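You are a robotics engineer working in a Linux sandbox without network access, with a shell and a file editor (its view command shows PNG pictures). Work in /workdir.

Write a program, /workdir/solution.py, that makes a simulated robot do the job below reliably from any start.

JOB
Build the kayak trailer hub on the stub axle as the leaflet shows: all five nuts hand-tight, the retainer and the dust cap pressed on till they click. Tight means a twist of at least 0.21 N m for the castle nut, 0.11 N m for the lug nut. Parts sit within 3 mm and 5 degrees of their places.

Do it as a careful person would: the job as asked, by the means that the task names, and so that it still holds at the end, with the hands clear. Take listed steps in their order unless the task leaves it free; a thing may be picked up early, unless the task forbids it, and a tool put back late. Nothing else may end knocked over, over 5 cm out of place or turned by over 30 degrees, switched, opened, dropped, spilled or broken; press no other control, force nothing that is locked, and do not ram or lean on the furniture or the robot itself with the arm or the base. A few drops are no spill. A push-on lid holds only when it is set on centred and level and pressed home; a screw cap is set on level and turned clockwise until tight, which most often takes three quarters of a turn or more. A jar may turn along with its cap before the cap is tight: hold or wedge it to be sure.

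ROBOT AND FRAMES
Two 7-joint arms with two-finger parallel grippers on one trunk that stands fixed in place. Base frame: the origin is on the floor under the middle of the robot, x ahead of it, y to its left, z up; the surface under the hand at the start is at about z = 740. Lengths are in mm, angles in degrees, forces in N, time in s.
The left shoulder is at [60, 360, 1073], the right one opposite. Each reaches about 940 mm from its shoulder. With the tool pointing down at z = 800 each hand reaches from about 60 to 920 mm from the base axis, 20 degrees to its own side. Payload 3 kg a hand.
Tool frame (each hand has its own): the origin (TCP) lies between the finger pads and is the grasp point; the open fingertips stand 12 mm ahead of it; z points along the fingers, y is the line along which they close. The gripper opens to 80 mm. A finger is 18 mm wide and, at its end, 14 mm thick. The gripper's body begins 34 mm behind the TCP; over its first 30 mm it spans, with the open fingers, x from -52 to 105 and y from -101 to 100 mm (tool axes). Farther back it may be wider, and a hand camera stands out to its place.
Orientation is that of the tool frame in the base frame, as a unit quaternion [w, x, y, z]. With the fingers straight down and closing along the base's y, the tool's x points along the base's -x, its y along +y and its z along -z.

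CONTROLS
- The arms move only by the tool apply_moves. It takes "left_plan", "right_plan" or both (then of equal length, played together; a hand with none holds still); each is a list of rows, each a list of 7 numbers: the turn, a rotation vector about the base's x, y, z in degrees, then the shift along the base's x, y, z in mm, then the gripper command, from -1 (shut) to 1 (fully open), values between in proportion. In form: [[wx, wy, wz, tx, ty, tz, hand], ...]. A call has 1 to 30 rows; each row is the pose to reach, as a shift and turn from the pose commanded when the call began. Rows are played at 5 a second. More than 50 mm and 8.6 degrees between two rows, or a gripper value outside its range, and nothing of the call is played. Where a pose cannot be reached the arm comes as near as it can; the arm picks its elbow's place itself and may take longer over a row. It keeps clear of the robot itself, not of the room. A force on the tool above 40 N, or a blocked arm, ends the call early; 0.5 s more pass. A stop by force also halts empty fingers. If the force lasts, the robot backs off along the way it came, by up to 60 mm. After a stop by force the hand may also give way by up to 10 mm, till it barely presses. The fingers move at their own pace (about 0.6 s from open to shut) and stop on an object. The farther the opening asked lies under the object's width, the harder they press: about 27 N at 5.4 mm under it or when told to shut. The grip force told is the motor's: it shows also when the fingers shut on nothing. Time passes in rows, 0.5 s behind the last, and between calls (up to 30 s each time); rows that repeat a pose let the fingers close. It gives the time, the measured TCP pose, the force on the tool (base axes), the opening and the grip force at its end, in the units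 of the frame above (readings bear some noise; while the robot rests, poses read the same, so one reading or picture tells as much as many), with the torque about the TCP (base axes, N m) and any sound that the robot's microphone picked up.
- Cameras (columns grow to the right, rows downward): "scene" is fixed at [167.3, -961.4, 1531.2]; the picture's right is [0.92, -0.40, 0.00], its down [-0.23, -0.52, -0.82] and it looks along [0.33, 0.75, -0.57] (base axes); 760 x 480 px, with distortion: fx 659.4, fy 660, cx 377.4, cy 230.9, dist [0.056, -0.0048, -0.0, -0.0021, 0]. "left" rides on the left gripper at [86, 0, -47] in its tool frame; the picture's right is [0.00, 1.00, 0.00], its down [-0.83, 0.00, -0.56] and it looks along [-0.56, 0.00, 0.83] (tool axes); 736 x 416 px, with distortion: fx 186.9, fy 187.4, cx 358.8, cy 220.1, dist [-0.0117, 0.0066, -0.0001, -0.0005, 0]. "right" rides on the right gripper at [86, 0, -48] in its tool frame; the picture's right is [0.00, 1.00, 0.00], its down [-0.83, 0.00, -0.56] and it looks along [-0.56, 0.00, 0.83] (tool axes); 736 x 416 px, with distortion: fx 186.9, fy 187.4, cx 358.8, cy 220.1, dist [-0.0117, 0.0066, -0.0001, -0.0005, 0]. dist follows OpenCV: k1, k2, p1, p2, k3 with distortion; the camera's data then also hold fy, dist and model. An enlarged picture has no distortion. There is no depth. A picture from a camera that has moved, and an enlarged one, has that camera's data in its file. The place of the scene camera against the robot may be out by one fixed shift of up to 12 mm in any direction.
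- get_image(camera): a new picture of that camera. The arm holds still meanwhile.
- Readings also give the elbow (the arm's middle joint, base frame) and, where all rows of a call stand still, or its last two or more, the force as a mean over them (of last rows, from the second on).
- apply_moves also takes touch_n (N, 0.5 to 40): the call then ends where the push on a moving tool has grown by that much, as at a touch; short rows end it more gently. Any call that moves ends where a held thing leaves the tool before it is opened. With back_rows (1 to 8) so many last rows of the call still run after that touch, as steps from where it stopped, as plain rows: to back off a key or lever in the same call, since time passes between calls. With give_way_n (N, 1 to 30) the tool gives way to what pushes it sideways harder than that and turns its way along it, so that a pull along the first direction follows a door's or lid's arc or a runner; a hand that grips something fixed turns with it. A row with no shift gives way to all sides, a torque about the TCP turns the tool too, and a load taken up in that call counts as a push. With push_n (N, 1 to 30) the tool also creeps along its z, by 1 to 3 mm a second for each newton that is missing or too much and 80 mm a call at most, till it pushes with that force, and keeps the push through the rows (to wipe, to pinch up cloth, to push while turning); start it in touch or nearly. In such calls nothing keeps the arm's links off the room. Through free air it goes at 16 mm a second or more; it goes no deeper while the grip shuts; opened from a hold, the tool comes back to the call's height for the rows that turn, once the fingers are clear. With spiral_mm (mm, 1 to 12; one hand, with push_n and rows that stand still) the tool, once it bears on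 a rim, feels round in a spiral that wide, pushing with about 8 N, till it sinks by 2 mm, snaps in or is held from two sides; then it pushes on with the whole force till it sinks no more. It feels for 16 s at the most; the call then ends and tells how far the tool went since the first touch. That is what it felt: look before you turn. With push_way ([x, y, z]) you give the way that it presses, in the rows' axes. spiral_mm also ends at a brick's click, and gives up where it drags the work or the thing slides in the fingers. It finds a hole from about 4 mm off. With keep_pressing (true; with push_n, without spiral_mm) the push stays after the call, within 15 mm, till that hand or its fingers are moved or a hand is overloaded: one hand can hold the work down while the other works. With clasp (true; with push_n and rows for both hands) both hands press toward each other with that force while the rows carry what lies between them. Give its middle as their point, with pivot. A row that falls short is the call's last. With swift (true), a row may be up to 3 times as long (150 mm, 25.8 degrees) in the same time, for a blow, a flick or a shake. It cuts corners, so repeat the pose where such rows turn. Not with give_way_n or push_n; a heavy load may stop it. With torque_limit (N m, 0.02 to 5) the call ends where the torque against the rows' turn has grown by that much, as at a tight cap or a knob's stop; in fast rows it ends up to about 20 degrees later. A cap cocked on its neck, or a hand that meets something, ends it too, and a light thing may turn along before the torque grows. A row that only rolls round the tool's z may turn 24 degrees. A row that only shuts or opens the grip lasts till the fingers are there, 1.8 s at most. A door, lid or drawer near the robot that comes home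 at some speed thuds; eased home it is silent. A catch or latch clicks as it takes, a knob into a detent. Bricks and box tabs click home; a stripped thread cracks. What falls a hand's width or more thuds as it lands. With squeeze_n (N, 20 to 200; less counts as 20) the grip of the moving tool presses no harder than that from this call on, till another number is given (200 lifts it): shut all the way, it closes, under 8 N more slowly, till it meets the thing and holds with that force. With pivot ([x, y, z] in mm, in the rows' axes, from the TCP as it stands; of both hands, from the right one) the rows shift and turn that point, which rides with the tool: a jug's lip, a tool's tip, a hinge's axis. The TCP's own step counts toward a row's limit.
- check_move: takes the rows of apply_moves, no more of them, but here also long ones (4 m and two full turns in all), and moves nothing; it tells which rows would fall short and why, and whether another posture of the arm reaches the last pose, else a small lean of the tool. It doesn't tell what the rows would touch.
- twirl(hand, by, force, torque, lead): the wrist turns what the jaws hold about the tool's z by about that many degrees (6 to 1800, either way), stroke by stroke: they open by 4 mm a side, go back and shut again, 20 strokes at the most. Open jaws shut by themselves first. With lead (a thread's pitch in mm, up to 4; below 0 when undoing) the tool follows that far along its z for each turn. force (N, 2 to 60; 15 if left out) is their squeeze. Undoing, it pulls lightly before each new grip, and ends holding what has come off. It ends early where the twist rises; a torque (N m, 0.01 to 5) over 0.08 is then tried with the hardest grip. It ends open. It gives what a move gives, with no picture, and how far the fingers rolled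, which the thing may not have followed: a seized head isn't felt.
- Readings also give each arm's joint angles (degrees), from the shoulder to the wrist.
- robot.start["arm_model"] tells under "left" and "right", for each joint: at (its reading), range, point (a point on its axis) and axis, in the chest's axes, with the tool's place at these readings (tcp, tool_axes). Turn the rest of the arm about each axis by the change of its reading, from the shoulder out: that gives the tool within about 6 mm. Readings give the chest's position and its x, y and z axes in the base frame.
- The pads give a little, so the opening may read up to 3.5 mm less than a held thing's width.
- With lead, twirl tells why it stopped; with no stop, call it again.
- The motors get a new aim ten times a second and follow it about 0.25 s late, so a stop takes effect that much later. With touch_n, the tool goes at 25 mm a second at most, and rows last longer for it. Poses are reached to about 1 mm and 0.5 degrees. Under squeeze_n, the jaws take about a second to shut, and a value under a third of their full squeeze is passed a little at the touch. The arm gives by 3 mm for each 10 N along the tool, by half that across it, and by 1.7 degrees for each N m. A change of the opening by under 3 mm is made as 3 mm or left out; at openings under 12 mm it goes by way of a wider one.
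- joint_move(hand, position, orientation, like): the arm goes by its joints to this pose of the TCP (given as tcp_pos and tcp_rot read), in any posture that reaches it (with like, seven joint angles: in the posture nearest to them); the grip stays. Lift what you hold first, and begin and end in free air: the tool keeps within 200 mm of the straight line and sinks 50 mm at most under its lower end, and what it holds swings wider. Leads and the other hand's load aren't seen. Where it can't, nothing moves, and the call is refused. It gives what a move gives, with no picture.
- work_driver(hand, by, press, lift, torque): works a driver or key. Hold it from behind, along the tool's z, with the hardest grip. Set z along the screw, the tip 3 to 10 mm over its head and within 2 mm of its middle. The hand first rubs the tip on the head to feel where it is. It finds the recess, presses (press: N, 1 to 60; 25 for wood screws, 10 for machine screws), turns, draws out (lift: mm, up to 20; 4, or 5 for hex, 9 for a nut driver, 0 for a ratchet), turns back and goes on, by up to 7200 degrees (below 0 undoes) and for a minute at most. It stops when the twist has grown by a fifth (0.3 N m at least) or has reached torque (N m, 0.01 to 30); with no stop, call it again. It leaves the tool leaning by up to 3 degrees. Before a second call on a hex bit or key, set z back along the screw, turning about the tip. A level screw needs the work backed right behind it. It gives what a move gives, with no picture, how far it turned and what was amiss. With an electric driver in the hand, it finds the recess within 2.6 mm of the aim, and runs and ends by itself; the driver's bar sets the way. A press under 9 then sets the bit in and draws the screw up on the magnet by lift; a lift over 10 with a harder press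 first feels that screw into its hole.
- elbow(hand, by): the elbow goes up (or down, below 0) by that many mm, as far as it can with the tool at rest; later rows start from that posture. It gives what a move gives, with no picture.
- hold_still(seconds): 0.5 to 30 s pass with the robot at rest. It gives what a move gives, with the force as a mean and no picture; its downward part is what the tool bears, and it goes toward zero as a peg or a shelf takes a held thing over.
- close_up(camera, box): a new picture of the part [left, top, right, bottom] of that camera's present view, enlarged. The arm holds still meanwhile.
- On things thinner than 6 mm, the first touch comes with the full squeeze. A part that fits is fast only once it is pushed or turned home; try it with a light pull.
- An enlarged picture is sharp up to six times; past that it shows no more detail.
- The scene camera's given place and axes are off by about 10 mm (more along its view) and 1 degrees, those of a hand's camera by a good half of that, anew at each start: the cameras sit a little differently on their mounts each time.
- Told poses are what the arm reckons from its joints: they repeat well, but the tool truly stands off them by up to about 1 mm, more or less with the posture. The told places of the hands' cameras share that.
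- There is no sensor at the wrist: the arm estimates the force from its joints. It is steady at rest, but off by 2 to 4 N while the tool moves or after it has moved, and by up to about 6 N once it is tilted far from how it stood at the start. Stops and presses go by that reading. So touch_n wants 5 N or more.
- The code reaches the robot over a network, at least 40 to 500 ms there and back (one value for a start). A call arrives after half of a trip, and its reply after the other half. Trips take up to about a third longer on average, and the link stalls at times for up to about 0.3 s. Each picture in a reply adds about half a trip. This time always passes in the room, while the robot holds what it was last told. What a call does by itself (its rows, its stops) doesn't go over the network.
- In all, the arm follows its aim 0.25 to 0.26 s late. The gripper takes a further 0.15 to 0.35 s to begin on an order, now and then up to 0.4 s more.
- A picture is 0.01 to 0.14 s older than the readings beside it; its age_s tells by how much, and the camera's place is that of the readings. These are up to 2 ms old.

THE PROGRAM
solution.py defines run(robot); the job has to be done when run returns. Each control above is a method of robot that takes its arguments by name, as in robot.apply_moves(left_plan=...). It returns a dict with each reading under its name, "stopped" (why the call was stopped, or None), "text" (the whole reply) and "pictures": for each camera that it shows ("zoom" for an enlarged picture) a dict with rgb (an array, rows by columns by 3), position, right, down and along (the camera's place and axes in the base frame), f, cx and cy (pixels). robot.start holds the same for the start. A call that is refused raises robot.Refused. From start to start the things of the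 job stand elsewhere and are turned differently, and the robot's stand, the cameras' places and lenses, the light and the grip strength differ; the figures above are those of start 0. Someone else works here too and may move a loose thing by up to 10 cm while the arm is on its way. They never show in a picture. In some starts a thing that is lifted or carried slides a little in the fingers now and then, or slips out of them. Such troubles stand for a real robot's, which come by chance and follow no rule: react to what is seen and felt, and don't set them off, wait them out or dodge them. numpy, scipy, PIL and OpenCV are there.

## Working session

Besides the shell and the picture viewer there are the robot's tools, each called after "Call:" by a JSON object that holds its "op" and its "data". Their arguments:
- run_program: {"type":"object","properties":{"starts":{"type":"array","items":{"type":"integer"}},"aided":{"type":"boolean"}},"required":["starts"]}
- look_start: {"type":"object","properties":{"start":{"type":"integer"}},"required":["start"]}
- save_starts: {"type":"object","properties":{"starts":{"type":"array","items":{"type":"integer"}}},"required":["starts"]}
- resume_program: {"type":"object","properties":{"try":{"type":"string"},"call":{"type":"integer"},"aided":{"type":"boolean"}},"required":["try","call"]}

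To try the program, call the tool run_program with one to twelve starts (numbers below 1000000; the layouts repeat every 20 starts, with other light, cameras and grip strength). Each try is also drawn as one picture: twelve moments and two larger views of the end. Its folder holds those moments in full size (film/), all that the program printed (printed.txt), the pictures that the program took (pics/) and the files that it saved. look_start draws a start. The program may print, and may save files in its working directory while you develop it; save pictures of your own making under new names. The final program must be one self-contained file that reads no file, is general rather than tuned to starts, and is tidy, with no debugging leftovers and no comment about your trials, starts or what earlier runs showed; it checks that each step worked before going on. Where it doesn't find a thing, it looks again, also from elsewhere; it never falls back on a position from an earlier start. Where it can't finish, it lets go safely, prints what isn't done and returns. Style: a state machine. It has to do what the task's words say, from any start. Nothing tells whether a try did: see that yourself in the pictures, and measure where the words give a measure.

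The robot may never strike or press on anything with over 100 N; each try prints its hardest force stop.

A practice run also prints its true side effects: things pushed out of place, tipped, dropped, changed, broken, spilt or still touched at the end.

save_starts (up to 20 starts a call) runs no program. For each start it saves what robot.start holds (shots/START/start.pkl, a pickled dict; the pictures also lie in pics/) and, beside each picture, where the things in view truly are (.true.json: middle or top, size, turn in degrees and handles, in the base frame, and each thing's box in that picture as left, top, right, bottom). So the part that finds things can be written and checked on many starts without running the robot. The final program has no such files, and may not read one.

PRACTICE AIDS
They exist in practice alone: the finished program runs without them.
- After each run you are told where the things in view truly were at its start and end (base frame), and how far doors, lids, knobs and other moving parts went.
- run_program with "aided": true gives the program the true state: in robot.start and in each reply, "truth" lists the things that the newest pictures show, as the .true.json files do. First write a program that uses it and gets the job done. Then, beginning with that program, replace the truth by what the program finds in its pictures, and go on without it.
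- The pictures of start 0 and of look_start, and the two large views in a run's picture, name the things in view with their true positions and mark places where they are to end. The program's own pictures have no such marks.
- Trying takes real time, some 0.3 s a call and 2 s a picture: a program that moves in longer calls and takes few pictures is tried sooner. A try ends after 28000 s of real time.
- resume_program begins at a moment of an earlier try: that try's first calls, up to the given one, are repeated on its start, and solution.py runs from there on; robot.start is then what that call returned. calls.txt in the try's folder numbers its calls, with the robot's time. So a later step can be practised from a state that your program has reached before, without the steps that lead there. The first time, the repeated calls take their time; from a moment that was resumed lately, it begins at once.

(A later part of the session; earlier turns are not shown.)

```bash
cd /workdir; cat src/h_skills.py
```

```text
# ---------------------------------------------------------------- what the arms do

VIEW_HEIGHT = 1080.0
OVER_AXLE = TABLE + 190.0
PITCH = 1.5
NUDGES = [np.zeros(3)] + [np.array([*at, 0.0]) for at in spots(1.2, 6, 0) + spots(2.2, 6, 30)]


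@dataclass
class Load:
    """A part in the fingers; `held` is its frame in the tool's axes."""
    item: Item
    held: Frame
    width: float


class Bench:
    """The two arms at the table."""

    def __init__(self, robot):
        readings = {}
        self.arms = [Arm(robot, side, readings) for side in ("left", "right")]
        self.table = Table()

    # ---- getting about

    def sideways(self, y):
        """Keep a place for the hand off the wall beside the table."""
        axles = self.table.find(AXLE)
        return float(np.clip(y, axles[0].frame.pos[1] - 480, axles[0].frame.pos[1] + 480) if axles else min(y, 280))

    def travel(self, arm, goal):
        """Go to a pose, high enough over all that is on the way."""
        load = arm.load
        relief = self.table.relief([load.item] if load else [])
        body = [HAND, finger_skin(load.width if load else arm.gap)]
        body = np.concatenate(body + [load.held.outward(load.item.kind.skin)] if load else body)
        height = TABLE
        for pose in np.linspace(arm.pose, goal, 24):
            points = frame_of(pose).outward(body)
            free = min(relief.headroom(points, 20) - 22, points[:, 2].min() - TABLE - (45 if load else 110))
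            height = max(height, pose[2] - free)
        arm.go(*(at_height(pose, max(pose[2], height)) for pose in (arm.pose, goal)), goal)
        arm.pose[:3] = arm.reading("tcp_pos")

    def park(self, arm):
        place = pose_at([570, self.sideways(arm.sign * 520), VIEW_HEIGHT])
        if np.abs(arm.pose - place).max() > 30:
            arm.go(at_height(arm.pose, max(arm.pose[2], OVER_AXLE + 30)))
            self.travel(arm, place)
        if arm.is_contorted() and not arm.load:
            arm.untwist()

    def use(self, arm):
        """Give one arm the table."""
        for each in self.arms:
            if each is not arm or arm.is_contorted():
                self.park(each)
        return arm

    def withdraw(self, arm):
        """After a setback: take stock of the grip and lift the hand clear."""
        arm.settle()
        arm.sync()
        if arm.load and not arm.holds():
            self.table.forget(arm.load.item)
            arm.load = None
        if not arm.load and arm.gap == 0:
            arm.set_gap(min(FULL_GAP, float(arm.reading("finger_gap")) + OPENING))
        arm.go(at_height(arm.pose, max(arm.pose[2], OVER_AXLE + (60 if arm.load else 0))), speed=100)

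    # ---- looking

    def viewpoints(self, again=False):
        """Places for the hand cameras, as (x, y, lean); `again` gives ones in between."""
        rows = ((475, 18), (595, 12), (670, 5)) if again else ((420, 20), (535, 15), (650, 10))
        axles = self.table.find(AXLE)
        middle = axles[0].frame.pos[1] if axles else 0.0
        columns = ((1, 245, -245, middle + 430, middle - 430) if again else
                   (110, -110, max(380, middle + 290), min(-380, middle - 290)))
        return [(x, self.sideways(y), lean) for y in columns for x, lean in rows]

    def view_from(self, x, y, lean):
        arm = self.use(self.arms[int(y < 0)])
        arm.set_gap(FULL_GAP)
        camera = frame_of(pose_at([0, 0, 0], 0, lean)) @ arm.mount
        poses = [pose_at(np.array([x - back, y, VIEW_HEIGHT]) - camera.pos, 0, lean) for back in (0, 30, 60, 90)]
        self.travel(arm, next((pose for pose in poses if np.isfinite(arm.strain(pose))), poses[-1]))
        return arm

    def calibrate(self, arm):
        for x, y, lean in ((535, 240, 15), (600, 130, 10), (480, 280, 20)):
            self.view_from(x, arm.sign * y, lean)
            if arm.calibrate() > 0.2:
                return
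        raise Setback(f"the {arm.side} camera does not show the fingers clearly")

    def gauge(self, arm):
        """Find the axle in an arm's own reckoning, from two sides."""
        item = self.table.find(AXLE)[0]
        axle = item.frame
        over = at_height(pose_at(axle.pos, arm.azimuth(axle.pos)), OVER_AXLE)
        if arm.strain(shifted(over, 30 * heading(over[3]))) > 1.8:
            return
        self.use(arm)
        eyes, tips = [], []
        for side in (-1, 1):
            self.travel(arm, turned(over, 55 * side))
            view = arm.look(axle.outward(131 * UP), 22)
            match = fit(view, AXLE_TIP, [axle], (7, 7, 0), [3, 3, 0.05, 0.01, 0.01, 0.01])
            if match.score < 0.3:
                return
            eyes.append(view.camera.pos)
            tips.append(match.frame.outward(AXLE_TOP * UP))
        arm.axle = item.frame = Frame(crossing(eyes, tips) - AXLE_TOP * UP, axle.rot)

    def in_hand(self, arm):
        """See how the part lies in the fingers now."""
        load, kind = arm.load, arm.load.item.kind
        gap = float(arm.reading("finger_gap"))
        if not arm.holds():
            raise Setback(f"the {kind.name} is not in the fingers as it should be")
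        view = arm.look((arm.tool() @ load.held).outward(kind.height * (0.85 if kind is HUB else 0.5) * UP),
                        1.2 * max(kind.radius, kind.height / 2) + 6)
        guesses = [view.tool @ Frame(np.zeros(3), turn("y", swing)) @ load.held for swing in (0, -10, 10)]
        match = fit(view, kind, guesses, (3, 3, 4), [2, 2, 2, 3, 3, 3 if kind.period else 0.3], [(Fingers(gap), view.tool)])
        if match.score < 0.3:
            raise Setback(f"the {kind.name} is not seen in the fingers")
        load.held = view.tool.inverse() @ match.frame

    def seat_of(self, arm, item):
        """Where a part belongs, in an arm's own reckoning."""
        hubs = self.table.find(HUB, loose=False)
        seat = Frame(arm.axle.pos + item.kind.seat * UP, turn("z", (hubs[0].frame if hubs else arm.axle).yaw))
        return seat if item.stud is None else seat @ Frame(np.array([*STUDS[item.stud], 0.0]))

    def over_seat(self, arm, item):
        """The pose over a seat with the fingers between the studs or, at a stud, beside the hub's boss."""
        seat = self.seat_of(arm, item)
        pose = pose_at([*seat.pos[:2], OVER_AXLE], seat.yaw)
        if item.stud is None:
            return turned(pose, wrap(seat.yaw - arm.azimuth(pose), 90) - seat.yaw + arm.azimuth(pose))
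        return arm.wound(turned(pose, bearing_of(STUDS[item.stud])), 180)

    def screens(self, *apart_from):
        return [(item.kind, item.frame) for item in self.table.items if not item.loose and item not in apart_from]

    def sight_hub(self, arm):
        """Follow the hub, which spins freely on the axle, by its bare studs."""
        hub, lugs = self.table.find(HUB, loose=False)[0], self.table.find(LUG, loose=False)
        seat = self.seat_of(arm, hub)
        studs = Shape([stud for k, stud in enumerate(HUB.solids[1:]) if all(lug.stud != k for lug in lugs)])
        view = arm.look(seat.outward(BOSS_TOP * UP), 52)
        guesses = [seat @ Frame(np.zeros(3), turn("z", spin)) for spin in np.arange(-44, 45, 1.5)]
        screens = self.screens(hub) + [(Shape(HUB.solids[:1]), seat)]
        match = fit(view, studs, guesses, (1, 1, 0), [0.5, 0.5, 0.5, 0.01, 0.01, 3], screens, tries=2)
        if match.score < 0.3:
            raise Setback("the studs of the hub are not seen")
        hub.frame = Frame(seat.pos, match.frame.rot)
        return match.frame

    def inspect(self, arm, item):
        """Look at a part on its seat, if need be from two sides. Returns how far it stands above the
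        seat, or None if it is not there."""
        kind, hubs = item.kind, self.table.find(HUB, loose=False)
        for side in (0, 50):
            over = self.over_seat(arm, item)
            self.travel(arm, turned(over, -side * np.sign(arm.winding(over))))
            if hubs and kind not in (HUB, LUG, CAP):
                self.sight_hub(arm)
            seat = self.seat_of(arm, item)
            middle = Frame(seat.pos + kind.play / 2 * UP, seat.rot)
            view = arm.look(middle.outward(kind.height * (0.8 if kind is HUB else 0.5) * UP),
                            1.1 * max(kind.radius, kind.height / 2) + 8)
            turns = ([turn("z", yaw) for yaw in np.arange(-kind.period / 2, kind.period / 2, 7.5)] if kind.period else
                     [np.eye(3)] + [turn("zyz", [-way, 8, way]) for way in range(0, 360, 60)])
            swings = [arm.axle @ Frame(np.zeros(3), turn("z", spin)) @ arm.axle.inverse()
                      for spin in (range(-9, 10, 3) if kind is LUG else (0,))]
            guesses = [swing @ middle @ Frame(np.zeros(3), rot) for swing in swings for rot in turns]
            match = fit(view, kind, guesses, (1, 1, kind.play / 2 + 2), [0.5, 0.5, 3, 4, 4, 8], self.screens(item), tries=5)
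            spin = wrap(bearing_of(match.frame.pos - arm.axle.pos) - bearing_of(seat.pos - arm.axle.pos))
            if match.score > 0.4 and abs(apart(match.frame.pos, arm.axle.pos) - apart(seat.pos, arm.axle.pos)) < 2.5:
                item.frame = match.frame
                if kind is LUG:
                    hubs[0].frame = hubs[0].frame @ Frame(np.zeros(3), turn("z", spin))
                return match.frame.pos[2] - seat.pos[2]
        return None

    # ---- handling

    def pick(self, errand):
        """Take hold of a part and lift it. Returns False if it lies otherwise than was planned for."""
        arm, item, kind = self.use(errand.arm), errand.item, errand.item.kind
        grip = item.frame.inverse() @ frame_of(errand.grasp)
        arm.set_gap(errand.width + OPENING)
        self.travel(arm, raised(errand.grasp, HOVER))
        planned = item.frame
        spins = (0, -12, 12, 180) if item.lying else (0, -15, 15, 30) if kind.period else (0,)
        guesses = [Frame(item.middle, turn("z", spin)) @ Frame(planned.pos - item.middle, planned.rot) for spin in spins]
        view = arm.look(item.middle + (30 if kind is HUB else 0) * UP, 1.2 * max(kind.radius, kind.height / 2) + 14)
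        match = resting_fit(view, kind, guesses, 9)
        if match.score < (0.36 if kind is LUG else 0.45):
            self.table.forget(item)
            raise Setback(f"the {kind.name} is no longer where it was")
        item.frame = match.frame
        grasp = pose_of(item.frame @ grip, errand.grasp[3])
        if abs(grasp[3] - errand.grasp[3]) > 20 or not self.table.relief([item]).grade(grasp, arm.gap):
            return False
        top = item.frame.outward(kind.skin)[:, 2].max()
        arm.go(at_height(grasp, top + tip_drop(grasp[4]) + 4), speed=120)
        if arm.feel(grasp, 8):
            if arm.pose[2] > grasp[2] + 2.5:
                raise Setback(f"the fingers met something beside the {kind.name}")
            arm.go(raised(arm.pose, 0.6))
        arm.settle()
        held = arm.tool().inverse() @ item.frame
        held.pos[1] -= kind.middle(held)[1]
        arm.load = Load(item, held, errand.width)
        arm.set_gap(0.0)
        if not arm.holds():
            raise Setback(f"the fingers did not close on the {kind.name}")
        arm.go(raised(arm.pose, 22), speed=80)
        self.in_hand(arm)
        return True

    def let_go(self, arm):
        arm.set_gap(arm.load.width + OPENING - 2)
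        arm.load = None

    def put_down(self, arm, put):
        item = arm.load.item
        spot = item.kind.middle(frame_of(put) @ arm.load.held)
        self.travel(arm, raised(put, 25))
        self.in_hand(arm)
        put = put_pose(item.kind, arm.load.held, spot, *put[3:5])
        arm.go(raised(put, 8), speed=100)
        arm.feel(put, 6)
        item.frame = laid_down(item, arm.load.held, arm.pose).frame
        self.let_go(arm)
        arm.go(shifted(arm.pose, -25 * frame_of(arm.pose).axis + 15 * UP), speed=100)

    def carrying(self, arm, point, yaw):
        """The pose that has the held part upright with its underside at a point."""
        held = arm.load.held
        lean = float(np.degrees(np.arctan2(held.axis[0], -held.axis[2])))
        pose = pose_at(point, yaw, lean if abs(lean) > 2.5 else 0.0)
        return shifted(pose, -frame_of(pose).rot @ held.pos)

    def set_on(self, arm):
        """Set the held part on its seat, or as near to it as the fingers get, and let go."""
        item, kind = arm.load.item, arm.load.item.kind
        yaw = self.over_seat(arm, item)[3]
        if kind is HUB:
            yaw += wrap(arm.axle.yaw - (frame_of(pose_at([0, 0, 0], yaw)) @ arm.load.held).yaw, 90)
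        entry = arm.axle.pos[2] + (AXLE_TOP if item.stud is None else HUB.seat + STUD_TOP)
        self.travel(arm, self.carrying(arm, [*self.seat_of(arm, item).pos[:2], entry + 35], yaw))
        seat = self.seat_of(arm, item)
        if item.stud is not None:
            seat.pos[:2] = self.sight_hub(arm).outward(np.array([*STUDS[item.stud], 0.0]))[:2]
        self.in_hand(arm)
        above = self.carrying(arm, [*seat.pos[:2], entry + 3], yaw)
        arm.go(above, speed=100)
        arm.trim(above)
        if kind in (SEAL, INNER, OUTER, WASHER):
            self.lower_ring(arm, above)
        else:
            self.lower_to_touch(arm, above, entry + 3 - seat.pos[2])
        if not arm.holds():
            raise Setback(f"the {kind.name} has left the fingers")
        item.loose, item.frame = False, seat
        self.let_go(arm)
        arm.go(at_height(arm.pose, OVER_AXLE), speed=100)

    def lower_ring(self, arm, above):
        """Take a ring down the axle till the palm is near its tip, or the fingertips near the hub."""
        lowest = HUB.seat + BOSS_TOP + 0.8 + tip_drop(above[4]) if self.table.find(HUB, loose=False) else AXLE_TOP - 29.5
        goal = at_height(above, arm.axle.pos[2] + lowest)
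        for nudge in NUDGES:
            if not arm.feel(shifted(goal, nudge), 6):
                arm.settle()
                return arm.trim(shifted(goal, nudge))
            for _ in range(4 if arm.pose[2] < above[2] - 10 else 0):
                if arm.pose[2] < goal[2] + 3:
                    return None
                arm.feel(at_height(arm.pose, goal[2]), 10)
            arm.go(raised(arm.pose, 5), speed=60)
        raise Setback(f"the {arm.load.item.kind.name} does not go onto the axle")

    def lower_to_touch(self, arm, above, depth):
        kind = arm.load.item.kind
        for nudge in NUDGES:
            arm.feel(shifted(raised(above, -depth - 4), nudge), 12 if kind is HUB else 6)
            if arm.pose[2] < above[2] - depth + kind.play:
                return
            arm.go(raised(arm.pose, 6), speed=60)
        raise Setback(f"the {kind.name} does not go onto its seat")

    # ---- fastening

    def press(self, arm, item, top, gap, force):
        """Press on a part with the fingertips, till it clicks or the force is reached."""
        over = self.over_seat(arm, item)
        arm.set_gap(gap)
        start = at_height(over, item.frame.pos[2] + top + FINGERTIP + 7)
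        arm.go(over, start, speed=100)
        idle = arm.reading("wrist_force")[2]
        arm.feel(raised(start, -item.kind.play - 10), 6)
        touch, heard = arm.pose, len(arm.sounds)
        way = -UP - 0.2 * heading(arm.azimuth(start))
        for _ in range(20):
            missing = force - (arm.reading("wrist_force")[2] - idle)
            if missing < 1.5 or len(arm.sounds) > heard or arm.play([shifted(arm.pose, min(3, missing / 3) * way)] * 3):
                break
        arm.move(touch, speed=60)
        arm.go(over, speed=100)

    def screw(self, arm, item):
        """Run a nut down stroke by stroke till it is tight."""
        kind, centre = item.kind, self.over_seat(arm, item)
        sweep, open_gap, twist = (60, 28.0, 0.3) if kind is LUG else (120, 42.0, 0.38)
        lowest = self.seat_of(arm, item).pos[2] + kind.tips + FINGERTIP
        height = max(lowest, item.frame.pos[2] + kind.tips + FINGERTIP)
        start = turned(at_height(centre, height), sweep / 2 - (centre[3] + sweep / 2 - item.frame.yaw - 90) % 60)
        arm.set_gap(open_gap + 4)
        arm.go(at_height(start, OVER_AXLE), raised(start, kind.height + 4), speed=120)
        if arm.feel(start, 8):
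            raise Setback(f"the fingers met something beside the {kind.name}")
        arm.settle()
        arm.trim(start)
        arm.set_gap(0.0)
        flats = kind.width
        for _ in range(int(((height - lowest) / PITCH + 2.5) * 360 / sweep)):
            flats = min(flats, float(arm.reading("finger_gap")))
            if not -2 < arm.reading("finger_gap") - kind.width < 3.5:
                raise Setback(f"the fingers did not close on the {kind.name}")
            height = max(lowest, height - PITCH * (arm.pose[3] - centre[3] + sweep / 2) / 360)
            end = turned(at_height(centre, height - 1.0), -sweep / 2)
            ahead = arm.rolls(arm.pose, end) if height > lowest + 1.2 else []
            if not ahead and self.tighten(arm, end, twist, flats):
                arm.set_gap(open_gap + 4)
                arm.go(at_height(arm.pose, OVER_AXLE), speed=100)
                return
            end = end if ahead else arm.pose
            back = [end, *arm.rolls(end, turned(at_height(centre, height), end[3] - centre[3] + sweep))]
            if arm.play(ahead + back + back[-1:] * 2, [0.0] * len(ahead) + [open_gap] * len(back) + [0.0] * 2):
                raise Setback(f"the hand was stopped at the {kind.name}")
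        raise Setback(f"the {kind.name} does not get tight")

    def tighten(self, arm, end, twist, flats):
        """One stroke in small steps. Returns whether the nut is tight: it holds out against the
        twist three times in a row, or it stands still and forces the jaws apart."""
        stops = 0
        while stops or arm.pose[3] > end[3] + 1:
            goal = turned(end, max(-10.0 if stops else 0.0, arm.pose[3] - end[3] - 20))
            stopped = arm.play([*np.linspace(arm.pose, goal, 4)[1:], goal], torque_limit=twist)
            if stopped and "torque" not in stopped:
                raise Setback(f"the hand was stopped at the nut: {stopped}")
            stops = stops + 1 if stopped else 0
            if stops == 3 or arm.reading("finger_gap") > flats + 0.6:
                return True
        return False
```

```bash
cd /workdir; cat src/d_arm.py src/g_plan.py
```

```text
# ---------------------------------------------------------------- one arm with its camera

class FingerEdges:
    """Straight edges of the fully open fingers in the tool frame: the hand camera's own yardstick."""
    radius = 40.0
    LINES = np.array([
        [(8.44, 14.42, 10.22), (8.59, 14.49, -5.62)], [(8.56, 9.48, 9.56), (8.68, 9.43, -5.40)],
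        [(8.44, 14.42, 10.22), (8.44, 0.5, 10.22)], [(8.45, 15.87, -5.60), (10.07, 25.43, -22.43)],
        [(10.07, 25.43, -22.43), (10.18, 25.37, -29.09)], [(8.79, 8.05, -5.93), (-8.78, 7.98, -5.72)],
        [(-8.78, 7.98, -5.72), (-8.58, 0.27, -5.35)], [(-8.78, 7.98, -5.72), (-10.84, 16.39, -20.13)],
        [(10.48, 13.16, -22.59), (-11.53, 12.07, -23.15)], [(-11.53, 12.07, -23.15), (-10.15, 11.38, -29.77)]])

    def __init__(self, gap):
        lines = self.LINES + [0, gap / 2, 0]
        self.lines = np.concatenate([lines, lines * [1, -1, 1]])

    def edges(self, *_):
        share = np.linspace(0.1, 0.9, 14)[:, None, None]
        starts, runs = self.lines[:, 0], self.lines[:, 1] - self.lines[:, 0]
        return (starts + share * runs).reshape(-1, 3), np.tile(unit(runs), (len(share), 1))


class Arm:
    def __init__(self, robot, side, readings):
        self.robot, self.side, self.readings = robot, side, readings
        self.sign = 1 if side == "left" else -1
        self.shoulder = np.array([60.0, self.sign * 360.0, 1073.0])
        self.sounds, self.unreached = [], []
        self.settle()
        self.sync()
        self.gap = FULL_GAP
        self.lens = robot.get_image(camera=side)["pictures"][side]
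        self.told_mount = Frame(np.array([86.0, 0.0, -47.0]), turn("YZ", [-34.15, 90]))
        self.mount = self.told_mount
        self.axle = None
        self.load = None

    def reading(self, name):
        return np.array(self.readings[f"{self.side}_{name}"], float)

    def take_in(self, reply):
        self.readings.clear()
        self.readings.update(reply)
        if "heard" in reply:
            self.sounds.append(str(reply["heard"]))

    def azimuth(self, point):
        return bearing_of(np.subtract(point[:2], self.shoulder[:2]))

    def tool(self):
        w, x, y, z = self.reading("tcp_rot")
        return Frame(self.reading("tcp_pos"), Rotation.from_quat([x, y, z, w]).as_matrix())

    def wound(self, pose, period=360.0):
        """The same pose with the yaw that lies nearest to the middle of the last joint's range."""
        return turned(pose, wrap(self.winding(pose), period) - self.winding(pose))

    def winding(self, pose):
        return pose[3] - self.azimuth(pose) + 45.0 * self.sign

    def strain(self, pose):
        """How awkward a pose is for this arm: about 0 to 3, and infinite out of reach."""
        axis = frame_of(pose).axis
        wrist = pose[:3] - 207.0 * axis - self.shoulder
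        stretch = np.hypot(wrist @ axis, np.linalg.norm(np.cross(wrist, axis)) - 88.0)
        tried = any(apart(pose, other) < 40 and np.abs(pose - other)[3:].max() < 15 for other in self.unreached)
        if tried or not 220 < stretch < 700 or abs(self.winding(pose)) > 150:
            return np.inf
        outward, sideways, _ = axis @ turn("z", self.azimuth(pose))
        return (max(0.0, stretch - 640) / 60 + max(0.0, 400 - stretch) / 80 + max(0.0, -self.sign * pose[1]) / 200
                + abs(pose[3] - self.azimuth(pose)) / 240 + max(0.0, abs(self.winding(pose)) - 105) / 10
                + 2 * abs(sideways) + max(0.0, -outward))

    def can_follow(self, *goals):
        path, here = [], self.pose
        for goal in goals:
            path += list(np.linspace(here, goal, 2 + int(abs(goal[3] - here[3]) / 80))[1:])
            here = goal
        reply = self.robot.check_move(**{f"{self.side}_plan": self.rows(path, [self.gap] * len(path))})
        return f"{self.side} hand would fall short" not in reply

    def rows(self, poses, gaps):
        start = frame_of(self.pose)
        return [[*map(float, Rotation.from_matrix(frame_of(pose).rot @ start.rot.T).as_rotvec(degrees=True)),
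                 *map(float, pose[:3] - start.pos), float(2 * gap / FULL_GAP - 1)]
                for pose, gap in zip(poses, gaps)]

    @staticmethod
    def rolls(start, end):
        """Poses for a brisk roll about the tool's own axis."""
        return list(np.linspace(start, end, 1 + int(np.ceil(abs(end[3] - start[3]) / 21 + 0.01)))[1:])

    def play(self, poses, gaps=None, **options):
        """One call of apply_moves. Returns why it stopped, or None."""
        gaps = [self.gap] * len(poses) if gaps is None else gaps
        reply = self.robot.apply_moves(**{f"{self.side}_plan": self.rows(poses, gaps)}, **options)
        self.take_in(reply)
        self.pose, self.gap = poses[-1].copy(), gaps[-1]
        if reply["stopped"]:
            self.sync()
        return reply["stopped"]

    def move(self, *goals, speed=220.0, **options):
        """Go through the poses along straight lines, easing in and out. Returns why it stopped, or None."""
        path, here = [], self.pose
        for goal in goals:
            span = max(np.linalg.norm((goal - here)[:3]) * 5 / speed, np.linalg.norm((goal - here)[3:]) / 7.5)
            count = int(np.ceil(span + 0.01))
            pace = np.array([0.5, *[1.0] * (count - 1), 0.5] if span > 1 else [1.0])
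            path += [here + share * (goal - here) for share in np.cumsum(pace) / pace.sum()]
            here = goal
        for first in range(0, len(path), 22):
            stopped = self.play(path[first:first + 22], **options)
            if stopped:
                return stopped
            if np.linalg.norm(self.reading("tcp_pos") - self.pose[:3]) > 15:
                self.sync()
                return "it fell short"
        return None

    def go(self, *goals, **options):
        """A move through free air, which must not meet anything. It ends at rest."""
        stopped = self.move(*goals, **options)
        if stopped:
            raise Setback(f"the {self.side} arm did not get there: {stopped}")
        self.settle()

    def trim(self, goal):
        """Take out what the arm is off from a pose in free air."""
        for _ in range(3):
            off = self.reading("tcp_pos") - goal[:3]
            if np.hypot(off[0], off[1]) < 0.3 and abs(off[2]) < 0.7:
                break
            self.pose = shifted(goal, off)
            self.go(goal, speed=60)

    def feel(self, goal, force):
        """Go slowly to a pose. Returns whether the hand met something on the way."""
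        stopped = self.move(goal, speed=25, touch_n=force)
        if stopped and "as was asked" not in stopped:
            raise Setback(f"the {self.side} arm was stopped: {stopped}")
        return bool(stopped)

    def set_gap(self, gap):
        if gap != self.gap:
            self.play([self.pose] * 2, [gap] * 2)

    def holds(self):
        """Whether the fingers stand as far apart as their load is wide."""
        return abs(self.reading("finger_gap") + 1 - self.load.width) < 3

    def settle(self):
        self.take_in(self.robot.hold_still(seconds=0.5))

    def sync(self):
        """Take the measured pose as the one that later rows start from."""
        tool = self.tool()
        self.pose = pose_of(tool, self.azimuth(tool.pos) + self.sign * self.reading("joint angles")[6])

    def is_contorted(self):
        joints = self.reading("joint angles")
        return abs(joints[2]) > 45 or abs(joints[4]) > 60

    def untwist(self):
        """Get back into the plain posture with the elbow up; this needs free air all round."""
        w, x, y, z = np.roll(Rotation.from_matrix(frame_of(self.pose).rot).as_quat(), 1).tolist()
        self.robot.joint_move(hand=self.side, position=self.pose[:3].tolist(), orientation=[w, x, y, z],
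                              like=[0, 20, 0, 100, 0, 60, 0])
        self.settle()
        self.sync()

    def look(self, point, half_height):
        """An enlarged picture that spans `half_height` mm up and down from a point."""
        tool = self.tool()
        local = (tool @ self.mount).inward(np.asarray(point, float))
        size = np.array(self.lens["rgb"].shape[1::-1], float)
        scale = self.lens["f"] / max(local[2], 20.0)
        half = size / size[1] * np.clip(scale * half_height, size[1] / 12, size[1] / 2.2)
        middle = np.clip(scale * local[:2] + [self.lens["cx"], self.lens["cy"]], half, size - 1 - half)
        box = [float(v) for v in (*(middle - half), *(middle + half))]
        picture = self.robot.close_up(camera=self.side, box=box)["pictures"]["zoom"]
        axes = Rotation.from_matrix(np.array([picture[k] for k in ("right", "down", "along")]).T).as_matrix()
        tool.rot = axes @ self.told_mount.rot.T
        view = View(picture, tool @ self.mount)
        view.tool = tool
        return view

    def calibrate(self):
        """Find how the camera really sits on the hand, from pictures of the open fingers."""
        self.mount = self.told_mount
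        fingers = FingerEdges(float(self.reading("finger_gap")))
        views = [self.look(self.tool().outward(np.array([0.0, y, -11.0])), half)
                 for y, half in ((0, 47), (-50, 27), (50, 27))]
        for view in views:
            view.camera = self.told_mount
        slack = [6, 6, 6, 1.2, 1.2, 1.2]
        rough = fit(views[0], fingers, [Frame(np.zeros(3))], (15, 15, 15), slack, tries=6)
        fine = align(views[1:], [fingers.edges()] * 2, rough.frame, slack, (4, 3, 2, 2))
        self.mount = fine.frame.inverse() @ self.told_mount
        return fine.score


# ---------------------------------------------------------------- planning how a part is handled

OPENING = 12.0
HOVER = 55.0
LEANS = (0, -10, 10, -20, 20, -30, 30, 45)
TIP_UP_LEAN, SET_UP_LEAN = 50.0, -33.0


@dataclass
class Errand:
    """An arm, its grasp on a part and, unless the part goes straight onto the axle, where it is put down."""
    arm: Arm
    item: Item
    grasp: np.ndarray
    width: float
    cost: float
    put: np.ndarray = None


def hold_at(point, tips, ledge, yaw, lean):
    """The pose with the pads beside a point, the fingertips at a height and their corners over a ledge."""
    pose = pose_at(point, yaw, lean)
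    height = max(tips + FINGERTIP * np.cos(np.radians(lean)), ledge + tip_drop(lean))
    return at_height(shifted(pose, -6.0 * frame_of(pose).axis), height)


def onward_holds(item):
    """Holds that bring a part on: upright ones, or for a lying lug nut the one that tips it up."""
    if item.lying:
        point = item.frame.outward(20.4 * UP)
        return [(hold_at(point, TABLE + 9.3, TABLE, bearing_of(item.frame.axis), TIP_UP_LEAN), LUG_CORNERS)]
    return plain_holds(item, (0,), item.kind.tips)


def plain_holds(item, leans, tips):
    kind, floor = item.kind, item.kind.lowest(item.frame)
    if item.lying:
        ways = [(bearing_of(item.frame.axis) + 90 * k, kind.height if k % 2 else LUG_CORNERS) for k in range(4)]
    else:
        ways = [(item.frame.yaw + 90 + yaw, kind.width) for yaw in np.arange(0, 360, kind.period or 15)]
    ledge = floor + HUB.tips if kind is HUB else TABLE + 0.8
    holds = [(hold_at(item.middle, floor + tips, ledge, yaw, lean), width) for yaw, width in ways for lean in leans]
    return [(pose, width) for pose, width in holds
            if pose[2] - FINGERTIP * np.cos(np.radians(pose[4])) < floor + kind.height - 1.5]


def put_pose(kind, held, spot, yaw, lean):
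    """The pose that has a held part just over the table at a spot."""
    part = frame_of(pose_at([0, 0, 0], yaw, lean)) @ held
    height = TABLE + 0.7 + max(-kind.lowest(part), tip_drop(lean))
    return pose_at([*(spot[:2] - kind.middle(part)[:2]), height], yaw, lean)


def laid_down(item, held, pose):
    """The item as it rests once it has been let go of at a pose."""
    part = Item(item.kind, frame_of(pose) @ held)
    tilt, yaw = (90, bearing_of(part.frame.axis)) if part.lying else (0, part.frame.yaw)
    return Item(item.kind, item.kind.resting(part.middle, tilt, yaw))


class Planner:
    def __init__(self, bench):
        self.bench, self.table, self.arms = bench, bench.table, bench.arms

    def relief(self, without, built=False):
        """The things in the way of the hand: now or, if `built`, also the hub with its nuts on the axle."""
        axle = self.table.find(AXLE)[0].frame
        hub = Frame(axle.pos + HUB.seat * UP, axle.rot)
        more = [(HUB, hub)] + [(LUG, upright(hub.outward(np.array([*at, 0])), TABLE + LUG.seat)) for at in STUDS]
        return self.table.relief(without, more if built else ())

    def rate(self, item, holds, arms, relief, least=1):
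        errands = []
        for pose, width in holds:
            grade = relief.grade(pose, width + OPENING)
            for arm in arms if grade >= least else ():
                grasp = arm.wound(pose)
                cost = arm.strain(grasp) + 1.5 * (3 - grade) + (abs(pose[4]) / 15 if pose[4] != TIP_UP_LEAN else 0)
                errands += [Errand(arm, item, grasp, width, cost + (item.lying and width != LUG_CORNERS))]
        return sorted((errand for errand in errands if np.isfinite(errand.cost)), key=lambda errand: errand.cost)

    def onward(self, item, relief, least=1):
        arms = self.arms if item.lying else [arm for arm in self.arms if arm.axle]
        return self.rate(item, onward_holds(item), arms, relief, least)

    def anyhow(self, item, relief, least=1):
        holds = plain_holds(item, LEANS, 2.0 if item.lying or item.kind is OUTER else item.kind.tips)
        return self.rate(item, holds, self.arms, relief, least)

    def free_spots(self, item, relief):
        """Places with room round them, as (cost, place), the best first."""
        free = cv2.distanceTransform((self.table.top & (relief.heights == 0)).astype(np.uint8), cv2.DIST_L2, 5) * CELL
        from_tall = cv2.distanceTransform((relief.heights < 45).astype(np.uint8), cv2.DIST_L2, 5) * CELL
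        aside = np.abs(GROUND[..., 1] - self.table.find(AXLE)[0].frame.pos[1])
        cost = (np.maximum(0, item.kind.radius + 55 - free) / 12 + np.maximum(0, 130 - from_tall) / 30
                + np.maximum(0, aside - 380) / 20 + np.linalg.norm(GROUND - item.middle, axis=-1) / 400)
        cells = np.argwhere((free > item.kind.radius + 22)[::15, ::15]) * 15
        return sorted(((cost[tuple(cell)], GROUND[tuple(cell)]) for cell in cells), key=lambda spot: spot[0])[:120]

    def put_poses(self, arm, item, held, lean, width):
        """Poses at which to put a held part down so that it can be taken on from there, the best first."""
        now, later = self.relief([item]), self.relief([item], built=True)
        options = []
        for cost, spot in self.free_spots(item, later):
            for yaw in arm.azimuth(spot) + np.arange(0, 360, 45 if item.lying else 90):
                pose = arm.wound(put_pose(item.kind, held, spot, yaw, lean))
                options.append((cost + arm.strain(pose), pose))
        rated = []
        for cost, pose in sorted(options, key=lambda option: option[0]):
            if np.isfinite(cost) and len(rated) < 25 and now.grade(pose, width + OPENING) >= 2:
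                rated += [(cost + errand.cost, pose) for errand in self.onward(laid_down(item, held, pose), later, 2)[:1]]
        return [pose for _, pose in sorted(rated, key=lambda option: option[0])]

    def checked(self, errands, puts_down):
        """The first of the errands that its arm can really carry out, or None."""
        for errand in errands[:10]:
            arm, item, grasp = self.bench.use(errand.arm), errand.item, errand.grasp
            way = [raised(grasp, 100), grasp, raised(grasp, HOVER)]
            if not arm.can_follow(*way):
                arm.unreached.append(grasp)
                continue
            if not puts_down:
                return errand
            lean = SET_UP_LEAN if grasp[4] == TIP_UP_LEAN else grasp[4]
            for put in self.put_poses(arm, item, frame_of(grasp).inverse() @ item.frame, lean, errand.width)[:4]:
                if arm.can_follow(*way, raised(put, HOVER), put):
                    errand.put = put
                    return errand
        return None

    def shift(self, item):
        """An errand that moves a part to a free spot, or None."""
        relief = self.relief([item])
        tip_ups = self.onward(item, relief) if item.lying else []
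        return (self.checked([errand for errand in tip_ups if errand.cost < 3.5], True)
                or self.checked(self.anyhow(item, relief), True))

    def advance(self, item):
        """The next errand that gets a part nearer to its seat, or None."""
        if not item.lying:
            errand = self.checked(self.onward(item, self.relief([item])), False)
            if errand:
                return errand
        return self.shift(item)

    def make_way(self, item):
        """An errand that moves away a neighbour which keeps the hand from a part, or None."""
        for other in sorted(self.table.items, key=lambda other: apart(other.middle, item.middle)):
            near = other.loose and other is not item and apart(other.middle, item.middle) < other.kind.radius + 130
            errand = near and self.anyhow(item, self.relief([item, other])) and self.shift(other)
            if errand:
                return errand
        return None

    def clear_round_axle(self):
        """An errand that moves away a part which the mounted hub would shut in, or None."""
        hubs = self.table.find(HUB)
        for item in self.table.items:
            near = item.loose and item not in hubs and apart(item.middle, self.table.find(AXLE)[0].middle) < 220
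            if near and not self.anyhow(item, self.relief([item, *hubs], built=True), 2):
                errand = self.shift(item) or self.make_way(item)
                if errand:
                    return errand
        return None
```

```bash
cd /workdir; cat src/a_head.py src/b_shapes.py src/c_vision.py
```

```text
"""Builds the kayak trailer hub on its stub axle, in the order of the leaflet.

Lengths are in mm, angles in degrees, forces in N and twists in N m. A tool pose is
[x, y, z, yaw, lean, roll]: all angles zero is fingers down with the camera towards the robot,
and a positive lean raises the camera.
"""
from dataclasses import dataclass, field
from enum import Enum, auto

import cv2
import numpy as np
from scipy import ndimage
from scipy.spatial.transform import Rotation

TABLE = 740.0
UP = np.array([0.0, 0.0, 1.0])
FINGERS_DOWN = np.diag([-1.0, 1.0, -1.0])
FULL_GAP = 80.0
FINGERTIP = 12.0


class Setback(Exception):
    """A step did not work out; the state machine decides how to go on."""


# ---------------------------------------------------------------- geometry

def turn(axes, angles):
    return Rotation.from_euler(axes, angles, degrees=True).as_matrix()


def heading(angle):
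    return np.array([np.cos(np.radians(angle)), np.sin(np.radians(angle)), 0.0])


def bearing_of(vector):
    return float(np.degrees(np.arctan2(vector[1], vector[0])))


def wrap(angle, period=360.0):
    return (angle + period / 2) % period - period / 2


def unit(vectors):
    return vectors / np.maximum(np.linalg.norm(vectors, axis=-1, keepdims=True), 1e-9)


def apart(a, b):
    """Distance between two places as seen from above."""
    return float(np.hypot(a[0] - b[0], a[1] - b[1]))


@dataclass
class Frame:
    """A rigid placement: where an origin is and how its axes stand."""
    pos: np.ndarray
    rot: np.ndarray = field(default_factory=lambda: np.eye(3))

    def __matmul__(self, other):
        return Frame(self.pos + self.rot @ other.pos, self.rot @ other.rot)

    def inverse(self):
        return Frame(-self.rot.T @ self.pos, self.rot.T)

    def outward(self, points):
        return points @ self.rot.T + self.pos

    def inward(self, points):
        return (points - self.pos) @ self.rot

    @property
    def axis(self):
        return self.rot[:, 2]

    @property
    def tilt(self):
        return float(np.degrees(np.arccos(np.clip(self.rot[2, 2], -1, 1))))

    @property
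    def yaw(self):
        return bearing_of(self.rot[:, 0])


def upright(place, height, yaw=0.0):
    return Frame(np.array([place[0], place[1], height], float), turn("z", yaw))


def crossing(eyes, points):
    """Where the lines of sight from several eyes through several points meet."""
    across = [np.eye(3) - np.outer(ray, ray) for ray in unit(np.subtract(points, eyes))]
    return np.linalg.solve(sum(across), sum(a @ point for a, point in zip(across, points)))


def pose_at(point, yaw=0.0, lean=0.0, roll=0.0):
    return np.array([*point, yaw, lean, roll], float)


def frame_of(pose):
    return Frame(np.array(pose[:3], float), turn("ZYX", pose[3:]) @ FINGERS_DOWN)


def pose_of(frame, yaw_near):
    yaw, lean, roll = Rotation.from_matrix(frame.rot @ FINGERS_DOWN).as_euler("ZYX", degrees=True)
    return pose_at(frame.pos, yaw_near + wrap(yaw - yaw_near), lean, roll)


def raised(pose, by):
    return pose + [0, 0, by, 0, 0, 0]


def at_height(pose, height):
    return raised(pose, height - pose[2])


def shifted(pose, by):
    return pose + [*by, 0, 0, 0]


def turned(pose, by):
    return pose + [0, 0, 0, by, 0, 0]


# ---------------------------------------------------------------- shapes of the parts

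def ring(z, r, angles):
    return np.stack([r * np.cos(angles), r * np.sin(angles), np.full(len(angles), z)], -1)


class Solid:
    """A turned or faceted body. Profiles are (height, radius) pairs from bottom to top; a
    faceted body's radius is taken over its corners, one of which lies at the angle `phase`."""

    def __init__(self, outer, inner=(), sides=0, phase=0.0, at=(0.0, 0.0), soft=()):
        self.outer = np.array(outer, float)
        self.inner = np.array(inner, float).reshape(-1, 2)
        self.sides, self.phase = sides, np.radians(phase)
        self.at = np.array([*at, 0.0])
        self.soft = soft

    def contains(self, points, inset=0.3):
        x, y, z = np.moveaxis(points - self.at, -1, 0)
        radius = reach = np.hypot(x, y)
        if self.sides:
            half = np.pi / self.sides
            reach = radius * np.cos((np.arctan2(y, x) - self.phase) % (2 * half) - half) / np.cos(half)
        inside = (z > self.outer[0, 0] + inset) & (z < self.outer[-1, 0] - inset)
        inside &= reach < np.interp(z, *self.outer.T) - inset
        if len(self.inner):
            inside &= (radius > np.interp(z, *self.inner.T) + inset) | (z > self.inner[-1, 0] + inset)
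        return inside

    def skin(self):
        angles = self.phase + np.linspace(0, 2 * np.pi, self.sides or 24, endpoint=False)
        return np.concatenate([ring(z, r, angles) for z, r in self.outer]) + self.at

    def edges(self, eye, spacing):
        """Points on the creases and outlines as seen from `eye`, with the edges' directions."""
        def line(a, b):
            count = int(round(np.linalg.norm(b - a) / spacing))
            share = (np.arange(count)[:, None] + 0.5) / max(count, 1)
            return a + share * (b - a), np.tile(unit(b - a), (count, 1))

        def circle(z, r):
            angles = np.linspace(0, 2 * np.pi, max(8, int(2 * np.pi * r / spacing)), endpoint=False)
            return ring(z, r, angles), ring(0, 1, angles + np.pi / 2)

        pieces = [circle(z, r) for z, r in self.inner]
        creases = [(z, r) for z, r in self.outer if z not in self.soft]
        corners = self.phase + np.linspace(0, 2 * np.pi, self.sides + 1)
        for z, r in creases:
            rim = ring(z, r, corners)
            pieces += [line(a, b) for a, b in zip(rim, rim[1:])] if self.sides else [circle(z, r)]
        ex, ey, ez = eye - self.at
        for (z0, r0), (z1, r1) in zip(self.outer, self.outer[1:]):
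            angles = corners[:-1]
            if not self.sides:
                graze = (r0 + (r1 - r0) / max(z1 - z0, 1e-3) * (ez - z0)) / max(np.hypot(ex, ey), 1e-3)
                if abs(graze) >= 1:
                    continue
                angles = np.arctan2(ey, ex) + np.array([-1, 1]) * np.arccos(graze)
            pieces += [line(a, b) for a, b in zip(ring(z0, r0, angles), ring(z1, r1, angles))]
        points, directions = map(np.concatenate, zip(*pieces))
        return points + self.at, directions


class Dome(Solid):
    """Half an ellipsoid on a base at the height `foot`."""

    def __init__(self, foot, radius, rise):
        super().__init__([(foot + rise * np.sin(a), radius * np.cos(a)) for a in np.linspace(0, 1.5, 8)])
        self.centre, self.scale = foot * UP, np.array([radius, radius, rise])

    def edges(self, eye, spacing):
        sight = (eye - self.centre) / self.scale
        first = unit(np.cross(sight, [0.01, 0.02, 1.0]))
        second = unit(np.cross(sight, first))
        angles = np.linspace(0, 2 * np.pi, int(2 * np.pi * self.scale[0] / spacing), endpoint=False)[:, None]
        outline = np.cos(angles) * first + np.sin(angles) * second + sight / (sight @ sight)
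        along = np.cos(angles) * second - np.sin(angles) * first
        upper = outline[:, 2] > 0
        return self.centre + outline[upper] * self.scale, unit(along[upper] * self.scale)


class Shape:
    """A part made of solids. Its origin is the middle of its underside when it is mounted."""

    def __init__(self, solids, period=0.0):
        self.solids, self.period = solids, period
        self.height = max(s.outer[-1, 0] for s in solids)
        self.radius = max(s.outer[:, 1].max() + np.hypot(*s.at[:2]) for s in solids)
        self.skin = np.concatenate([s.skin() for s in solids])

    def contains(self, points):
        return np.any([solid.contains(points) for solid in self.solids], axis=0)

    def lowest(self, frame):
        return frame.outward(self.skin)[:, 2].min()

    def middle(self, frame):
        return frame.outward(self.height / 2 * UP)

    def resting(self, place, tilt=0.0, yaw=0.0, floor=TABLE):
        """The frame of the shape when it rests on a floor with its middle over a place."""
        rot = turn("ZY", [yaw, tilt])
        frame = Frame(np.array([place[0], place[1], 0.0]) - rot[:, 2] * self.height / 2, rot)
        return Frame(frame.pos + (floor - self.lowest(frame)) * UP, rot)

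    def edges(self, frame, eye, spacing, screens=()):
        """The edges that show from `eye`; `screens` are (body, frame) pairs that may hide some."""
        local = frame.inward(eye)
        points, directions = map(np.concatenate, zip(*[s.edges(local, spacing) for s in self.solids]))
        steps = np.cumsum(np.linspace(0.8, 4.0, 30))[None, :, None]
        sight = points[:, None] + unit(local - points)[:, None] * steps
        hidden = self.contains(sight).any(1)
        for body, place in screens:
            hidden |= body.contains((place.inverse() @ frame).outward(sight)).any(1)
        return points[~hidden], directions[~hidden]


class Kind(Shape):
    """A part of the kit. `seat` is the height of its underside over the table when it is home,
    and `play` how much higher it may stand when it has only been set on. `width` is what the
    fingers close on, and `tips` how far over its underside the fingertips go."""

    def __init__(self, name, solids, seat=0.0, play=0.0, width=0.0, tips=0.0, period=0.0):
        super().__init__(solids, period)
        self.name, self.seat, self.play, self.width, self.tips = name, seat, play, width, tips


class Fingers:
    """The two fingers as a screen in front of a held part, in the tool frame."""

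    def __init__(self, gap):
        self.gap = gap

    def contains(self, points):
        x, y, z = np.moveaxis(points, -1, 0)
        out = np.abs(y) - self.gap / 2
        inner, outer = np.interp(z, [-22, -7], [9, -1.5]), np.interp(z, [-22, -5], [27, 16])
        return (np.abs(x) < 10.5) & (z < FINGERTIP + 1) & (out > inner) & (out < outer)


def spots(radius, count, first):
    return [tuple(radius * heading(first + 360.0 * k / count)[:2]) for k in range(count)]


AXLE_TOP = 138.0
FLANGE = 71.0
BOSS_TOP = 87.0
STUD_TOP = 93.0
STUDS = spots(50.8, 4, 45)
STAND_TOP = 17.5
LUG_CORNERS = 22.0

SEAL = Kind("grease seal", [Solid([(0, 24.5), (8, 24.5)], [(0, 16.2), (7.99, 16.2), (8, 20.6)])],
            seat=32, play=8, width=49, tips=1.5)
INNER = Kind("inner bearing", [Solid([(0, 23.1), (2.6, 23.1), (15, 19.6)], [(0, 13.8), (1, 12.9), (14, 12.9), (15, 13.8)])],
             seat=40, play=8, width=46, tips=1.0)
HUB = Kind("hub", [Solid([(0, 29), (63, 29), (63.01, 64.2), (70, 64.2), (FLANGE, 63.1), (71.01, 29), (BOSS_TOP, 28.6)],
                         [(64.4, 16.9), (86, 24.4), (BOSS_TOP, 25.4)], soft=(63,))]
           + [Solid([(FLANGE, 6), (91.7, 6), (STUD_TOP, 4.9)], at=at, soft=(FLANGE, 91.7)) for at in STUDS],
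           seat=30.5, play=10, width=59, tips=FLANGE + 1.5, period=90)
OUTER = Kind("outer bearing", [Solid([(0, 19.6), (12.4, 23.1), (15, 23.1)], [(0, 13.8), (1, 12.9), (14, 12.9), (15, 13.8)])],
             seat=95, play=14, width=46, tips=10.5)
WASHER = Kind("washer", [Solid([(0, 20), (4, 20)], [(0, 10.4), (4, 10.4)])], seat=110, play=10, width=40, tips=-1.5)
CASTLE = Kind("castle nut", [Solid([(0, 17.3), (14, 17.3)], [(0, 10.3), (14, 10.3)], sides=6, phase=30)],
              seat=114, play=12, width=30, tips=6.5, period=60)
RETAINER = Kind("retainer", [Solid([(0, 20.5), (12, 20.5)], [(0, 10.5), (12, 10.5)])], seat=122, play=4, width=41, tips=2.5)
LUG = Kind("lug nut", [Solid([(0, 10.97), (24, 10.97)], [(0, 6.3), (22, 6.3)], sides=6, phase=30), Dome(24, 9.4, 6.3)],
           seat=102.3, play=12, width=19, tips=10, period=60)
CAP = Kind("dust cap", [Solid([(0, 23.8), (6, 24.2), (6.01, 27.15), (7.4, 27.15), (8, 24.6), (26.1, 24.6), (30.5, 22.5),
                               (32.4, 14), (33, 4)], soft=(6, 6.01, 26.1, 32.4, 33))], seat=112, play=3.5, width=49.5, tips=13)
LEAFLET = (SEAL, INNER, HUB, OUTER, WASHER, CASTLE, RETAINER, LUG, LUG, LUG, LUG, CAP)

AXLE = Kind("stub axle", [Solid([(8, 22), (30, 22), (30.01, 16), (38.8, 16), (40, 14.9), (40.01, 12.5), (107, 12.5),
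                                 (109, 10.6), (109.01, 10), (135.5, 10), (AXLE_TOP, 8)], soft=(8, 40.01, 109.01)),
                          Solid([(0, 77.8), (7.5, 77.8)], sides=4, phase=45)]
            + [Solid([(8, 9.8), (14, 9.8)], sides=6, at=at) for at in spots(56.6, 4, 45)], period=90)
AXLE_TIP = Shape([Solid([(124, 10), (135.5, 10), (AXLE_TOP, 8)], soft=(124,))])
STAND = Kind("washer stand", [Solid([(0, 46), (8, 46)]), Solid([(8, 14), (24, 14)])])


# ---------------------------------------------------------------- fitting shapes to pictures

@dataclass
class Match:
    frame: Frame
    score: float


class View:
    """An undistorted picture together with the place of the camera that took it."""

    def __init__(self, picture, camera):
        self.camera = camera
        self.f = picture["f"]
        self.centre = np.array([picture["cx"], picture["cy"]])
        self.rgb = np.asarray(picture["rgb"])
        self.size = np.array(self.rgb.shape[1::-1])
        self.image = cv2.GaussianBlur(np.sqrt((self.rgb + 4.0) / 259).astype(np.float32), (0, 0), 0.8)
        self.fields = {}

    def project(self, points):
        local = self.camera.inward(points)
        return self.f * local[..., :2] / np.maximum(local[..., 2:], 1.0) + self.centre

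    def pixel_size(self, point):
        return max(self.camera.inward(point)[2], 20.0) / self.f

    def shows(self, pixels, margin=3):
        return np.all((pixels > margin) & (pixels < self.size - 1 - margin), axis=-1)

    def normals(self, points, directions):
        along = unit(self.project(points + 0.05 * directions) - self.project(points))
        return along[..., ::-1] * [1, -1]

    @staticmethod
    def sample(image, pixels):
        return cv2.remap(image, pixels.astype(np.float32), None, cv2.INTER_LINEAR)

    def edge_field(self, blur):
        """Per pixel, the doubled angle of the edge normal as a vector that is 1 long at clear edges."""
        if blur not in self.fields:
            image = cv2.GaussianBlur(self.image, (0, 0), blur) if blur else self.image
            gx, gy = cv2.Sobel(image, -1, 1, 0) / 8, cv2.Sobel(image, -1, 0, 1) / 8
            xx, yy, xy = (gx * gx).sum(2), (gy * gy).sum(2), (gx * gy).sum(2)
            faint = max(3.0 * np.median(xx + yy), (0.02 / (1 + blur)) ** 2) * 2
            self.fields[blur] = np.dstack([xx - yy, 2 * xy]) / (xx + yy + faint)[..., None]
        return self.fields[blur]

    def agreement(self, points, directions, shifts, blur):
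        """How well the picture's edges follow the model's, for each shift of the model."""
        nx, ny = self.normals(points, directions).T
        seen = self.sample(self.edge_field(blur), self.project(points + shifts[:, None]))
        return (seen[..., 0] * (nx * nx - ny * ny) + seen[..., 1] * 2 * nx * ny).mean(1)

    def nearest_edges(self, pixels, normals, reach):
        """Offset along each normal to the strongest edge near by, and the trust in it."""
        offsets = np.arange(-reach - 1, reach + 1.01, 0.5)
        across = pixels[:, None] + normals[:, None] * offsets[:, None]
        along = normals[:, None, ::-1] * [1, -1]
        profile = sum(self.sample(self.image, across + k * along) for k in (-1.5, 0, 1.5)) / 3
        slope = np.linalg.norm(profile[:, 2:] - profile[:, :-2], axis=2)
        before, here, after = slope[:, :-2], slope[:, 1:-1], slope[:, 2:]
        offsets = offsets[2:-2]
        merit = np.sqrt(here) * (here >= before) * (here >= after) * np.exp(-0.5 * (offsets / reach) ** 2)
        best = np.arange(len(pixels)), merit.argmax(1)
        a, b, c = before[best], here[best], after[best]
        offset = offsets[best[1]] + 0.25 * np.clip((a - c) / np.minimum(a - 2 * b + c, -1e-9), -1, 1)
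        return offset, (merit[best] > 0) * self.shows(pixels) * b ** 2 / (b ** 2 + 0.015 ** 2)


def align(views, outlines, start, slack, reaches):
    """Move a frame till its edges lie on those in the pictures. `slack` says how far it may be off:
    in mm along, and in degrees about, the base axes."""
    frame, drift = start, np.zeros(6)
    stiffness = 1 / (np.maximum(slack, 1e-3) * np.repeat([1, np.pi / 180], 3)) ** 2
    for reach in reaches:
        rows, gaps, trusts = [], [], []
        for view, (local, directions) in zip(views, outlines):
            points = frame.outward(local)
            pixels, normals = view.project(points), view.normals(points, directions @ frame.rot.T)
            offset, trust = view.nearest_edges(pixels, normals, reach)
            push = np.stack([((view.project(points + 0.01 * e) - pixels) * normals).sum(1) / 0.01
                             for e in np.eye(3)], 1)
            rows.append(np.hstack([push, np.cross(points - frame.pos, push)]))
            gaps.append(offset)
            trusts.append(trust)
        rows, gaps, trusts = map(np.concatenate, (rows, gaps, trusts))
        step = np.zeros(6)
        for _ in range(4):
            misfit = (gaps - rows @ step) / (0.3 * reach)
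            weighted = rows.T * 0.2 * trusts / (1 + misfit ** 2) ** 2
            step = np.linalg.solve(weighted @ rows + np.diag(stiffness), weighted @ gaps - stiffness * drift)
        drift += step
        frame = Frame(frame.pos + step[:3], Rotation.from_rotvec(step[3:]).as_matrix() @ frame.rot)
    return Match(frame, float(np.mean(trusts * (np.abs(gaps - rows @ step) < 1.0))) if len(gaps) else 0.0)


def lattice(spans, step):
    axes = [np.arange(-round(span / step), round(span / step) + 1) * step for span in spans]
    return np.stack(np.meshgrid(*axes, indexing="ij"), -1).reshape(-1, 3)


def fit(view, shape, guesses, spans, slack, screens=(), tries=3):
    """The best placement of a shape within `spans` (mm along the base axes) of one of the guesses."""
    pixel = view.pixel_size(guesses[0].pos)
    step = max(1.5 * pixel, min(1.0, max(spans) / 6))
    blur = int(round(0.5 * step / pixel))
    shifts = lattice(spans, step)
    eye = view.camera.pos
    starts = []
    for guess in guesses:
        points, directions = shape.edges(guess, eye, max(2.0, shape.radius / 12), screens)
        if len(points) > 8:
            merit = view.agreement(guess.outward(points), directions @ guess.rot.T, shifts, blur)
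            for _ in range(tries):
                best = merit.argmax()
                starts.append((merit[best], Frame(guess.pos + shifts[best], guess.rot)))
                merit[np.linalg.norm(shifts - shifts[best], axis=1) < 1.9 * step] = -1
    spacing = max(1.0, 2 * pixel, shape.radius / 30)
    wide = max(2.0, 1.2 * step / pixel)
    matches = [Match(guesses[0], 0.0)]
    for _, start in sorted(starts, key=lambda s: -s[0])[:tries]:
        rough = align([view], [shape.edges(start, eye, spacing, screens)], start, slack, (wide, wide, 2.5))
        outline = shape.edges(rough.frame, eye, spacing, screens)
        matches.append(align([view], [outline], rough.frame, slack, (2.5, 2, 2)))
    return max(matches, key=lambda match: match.score)
```

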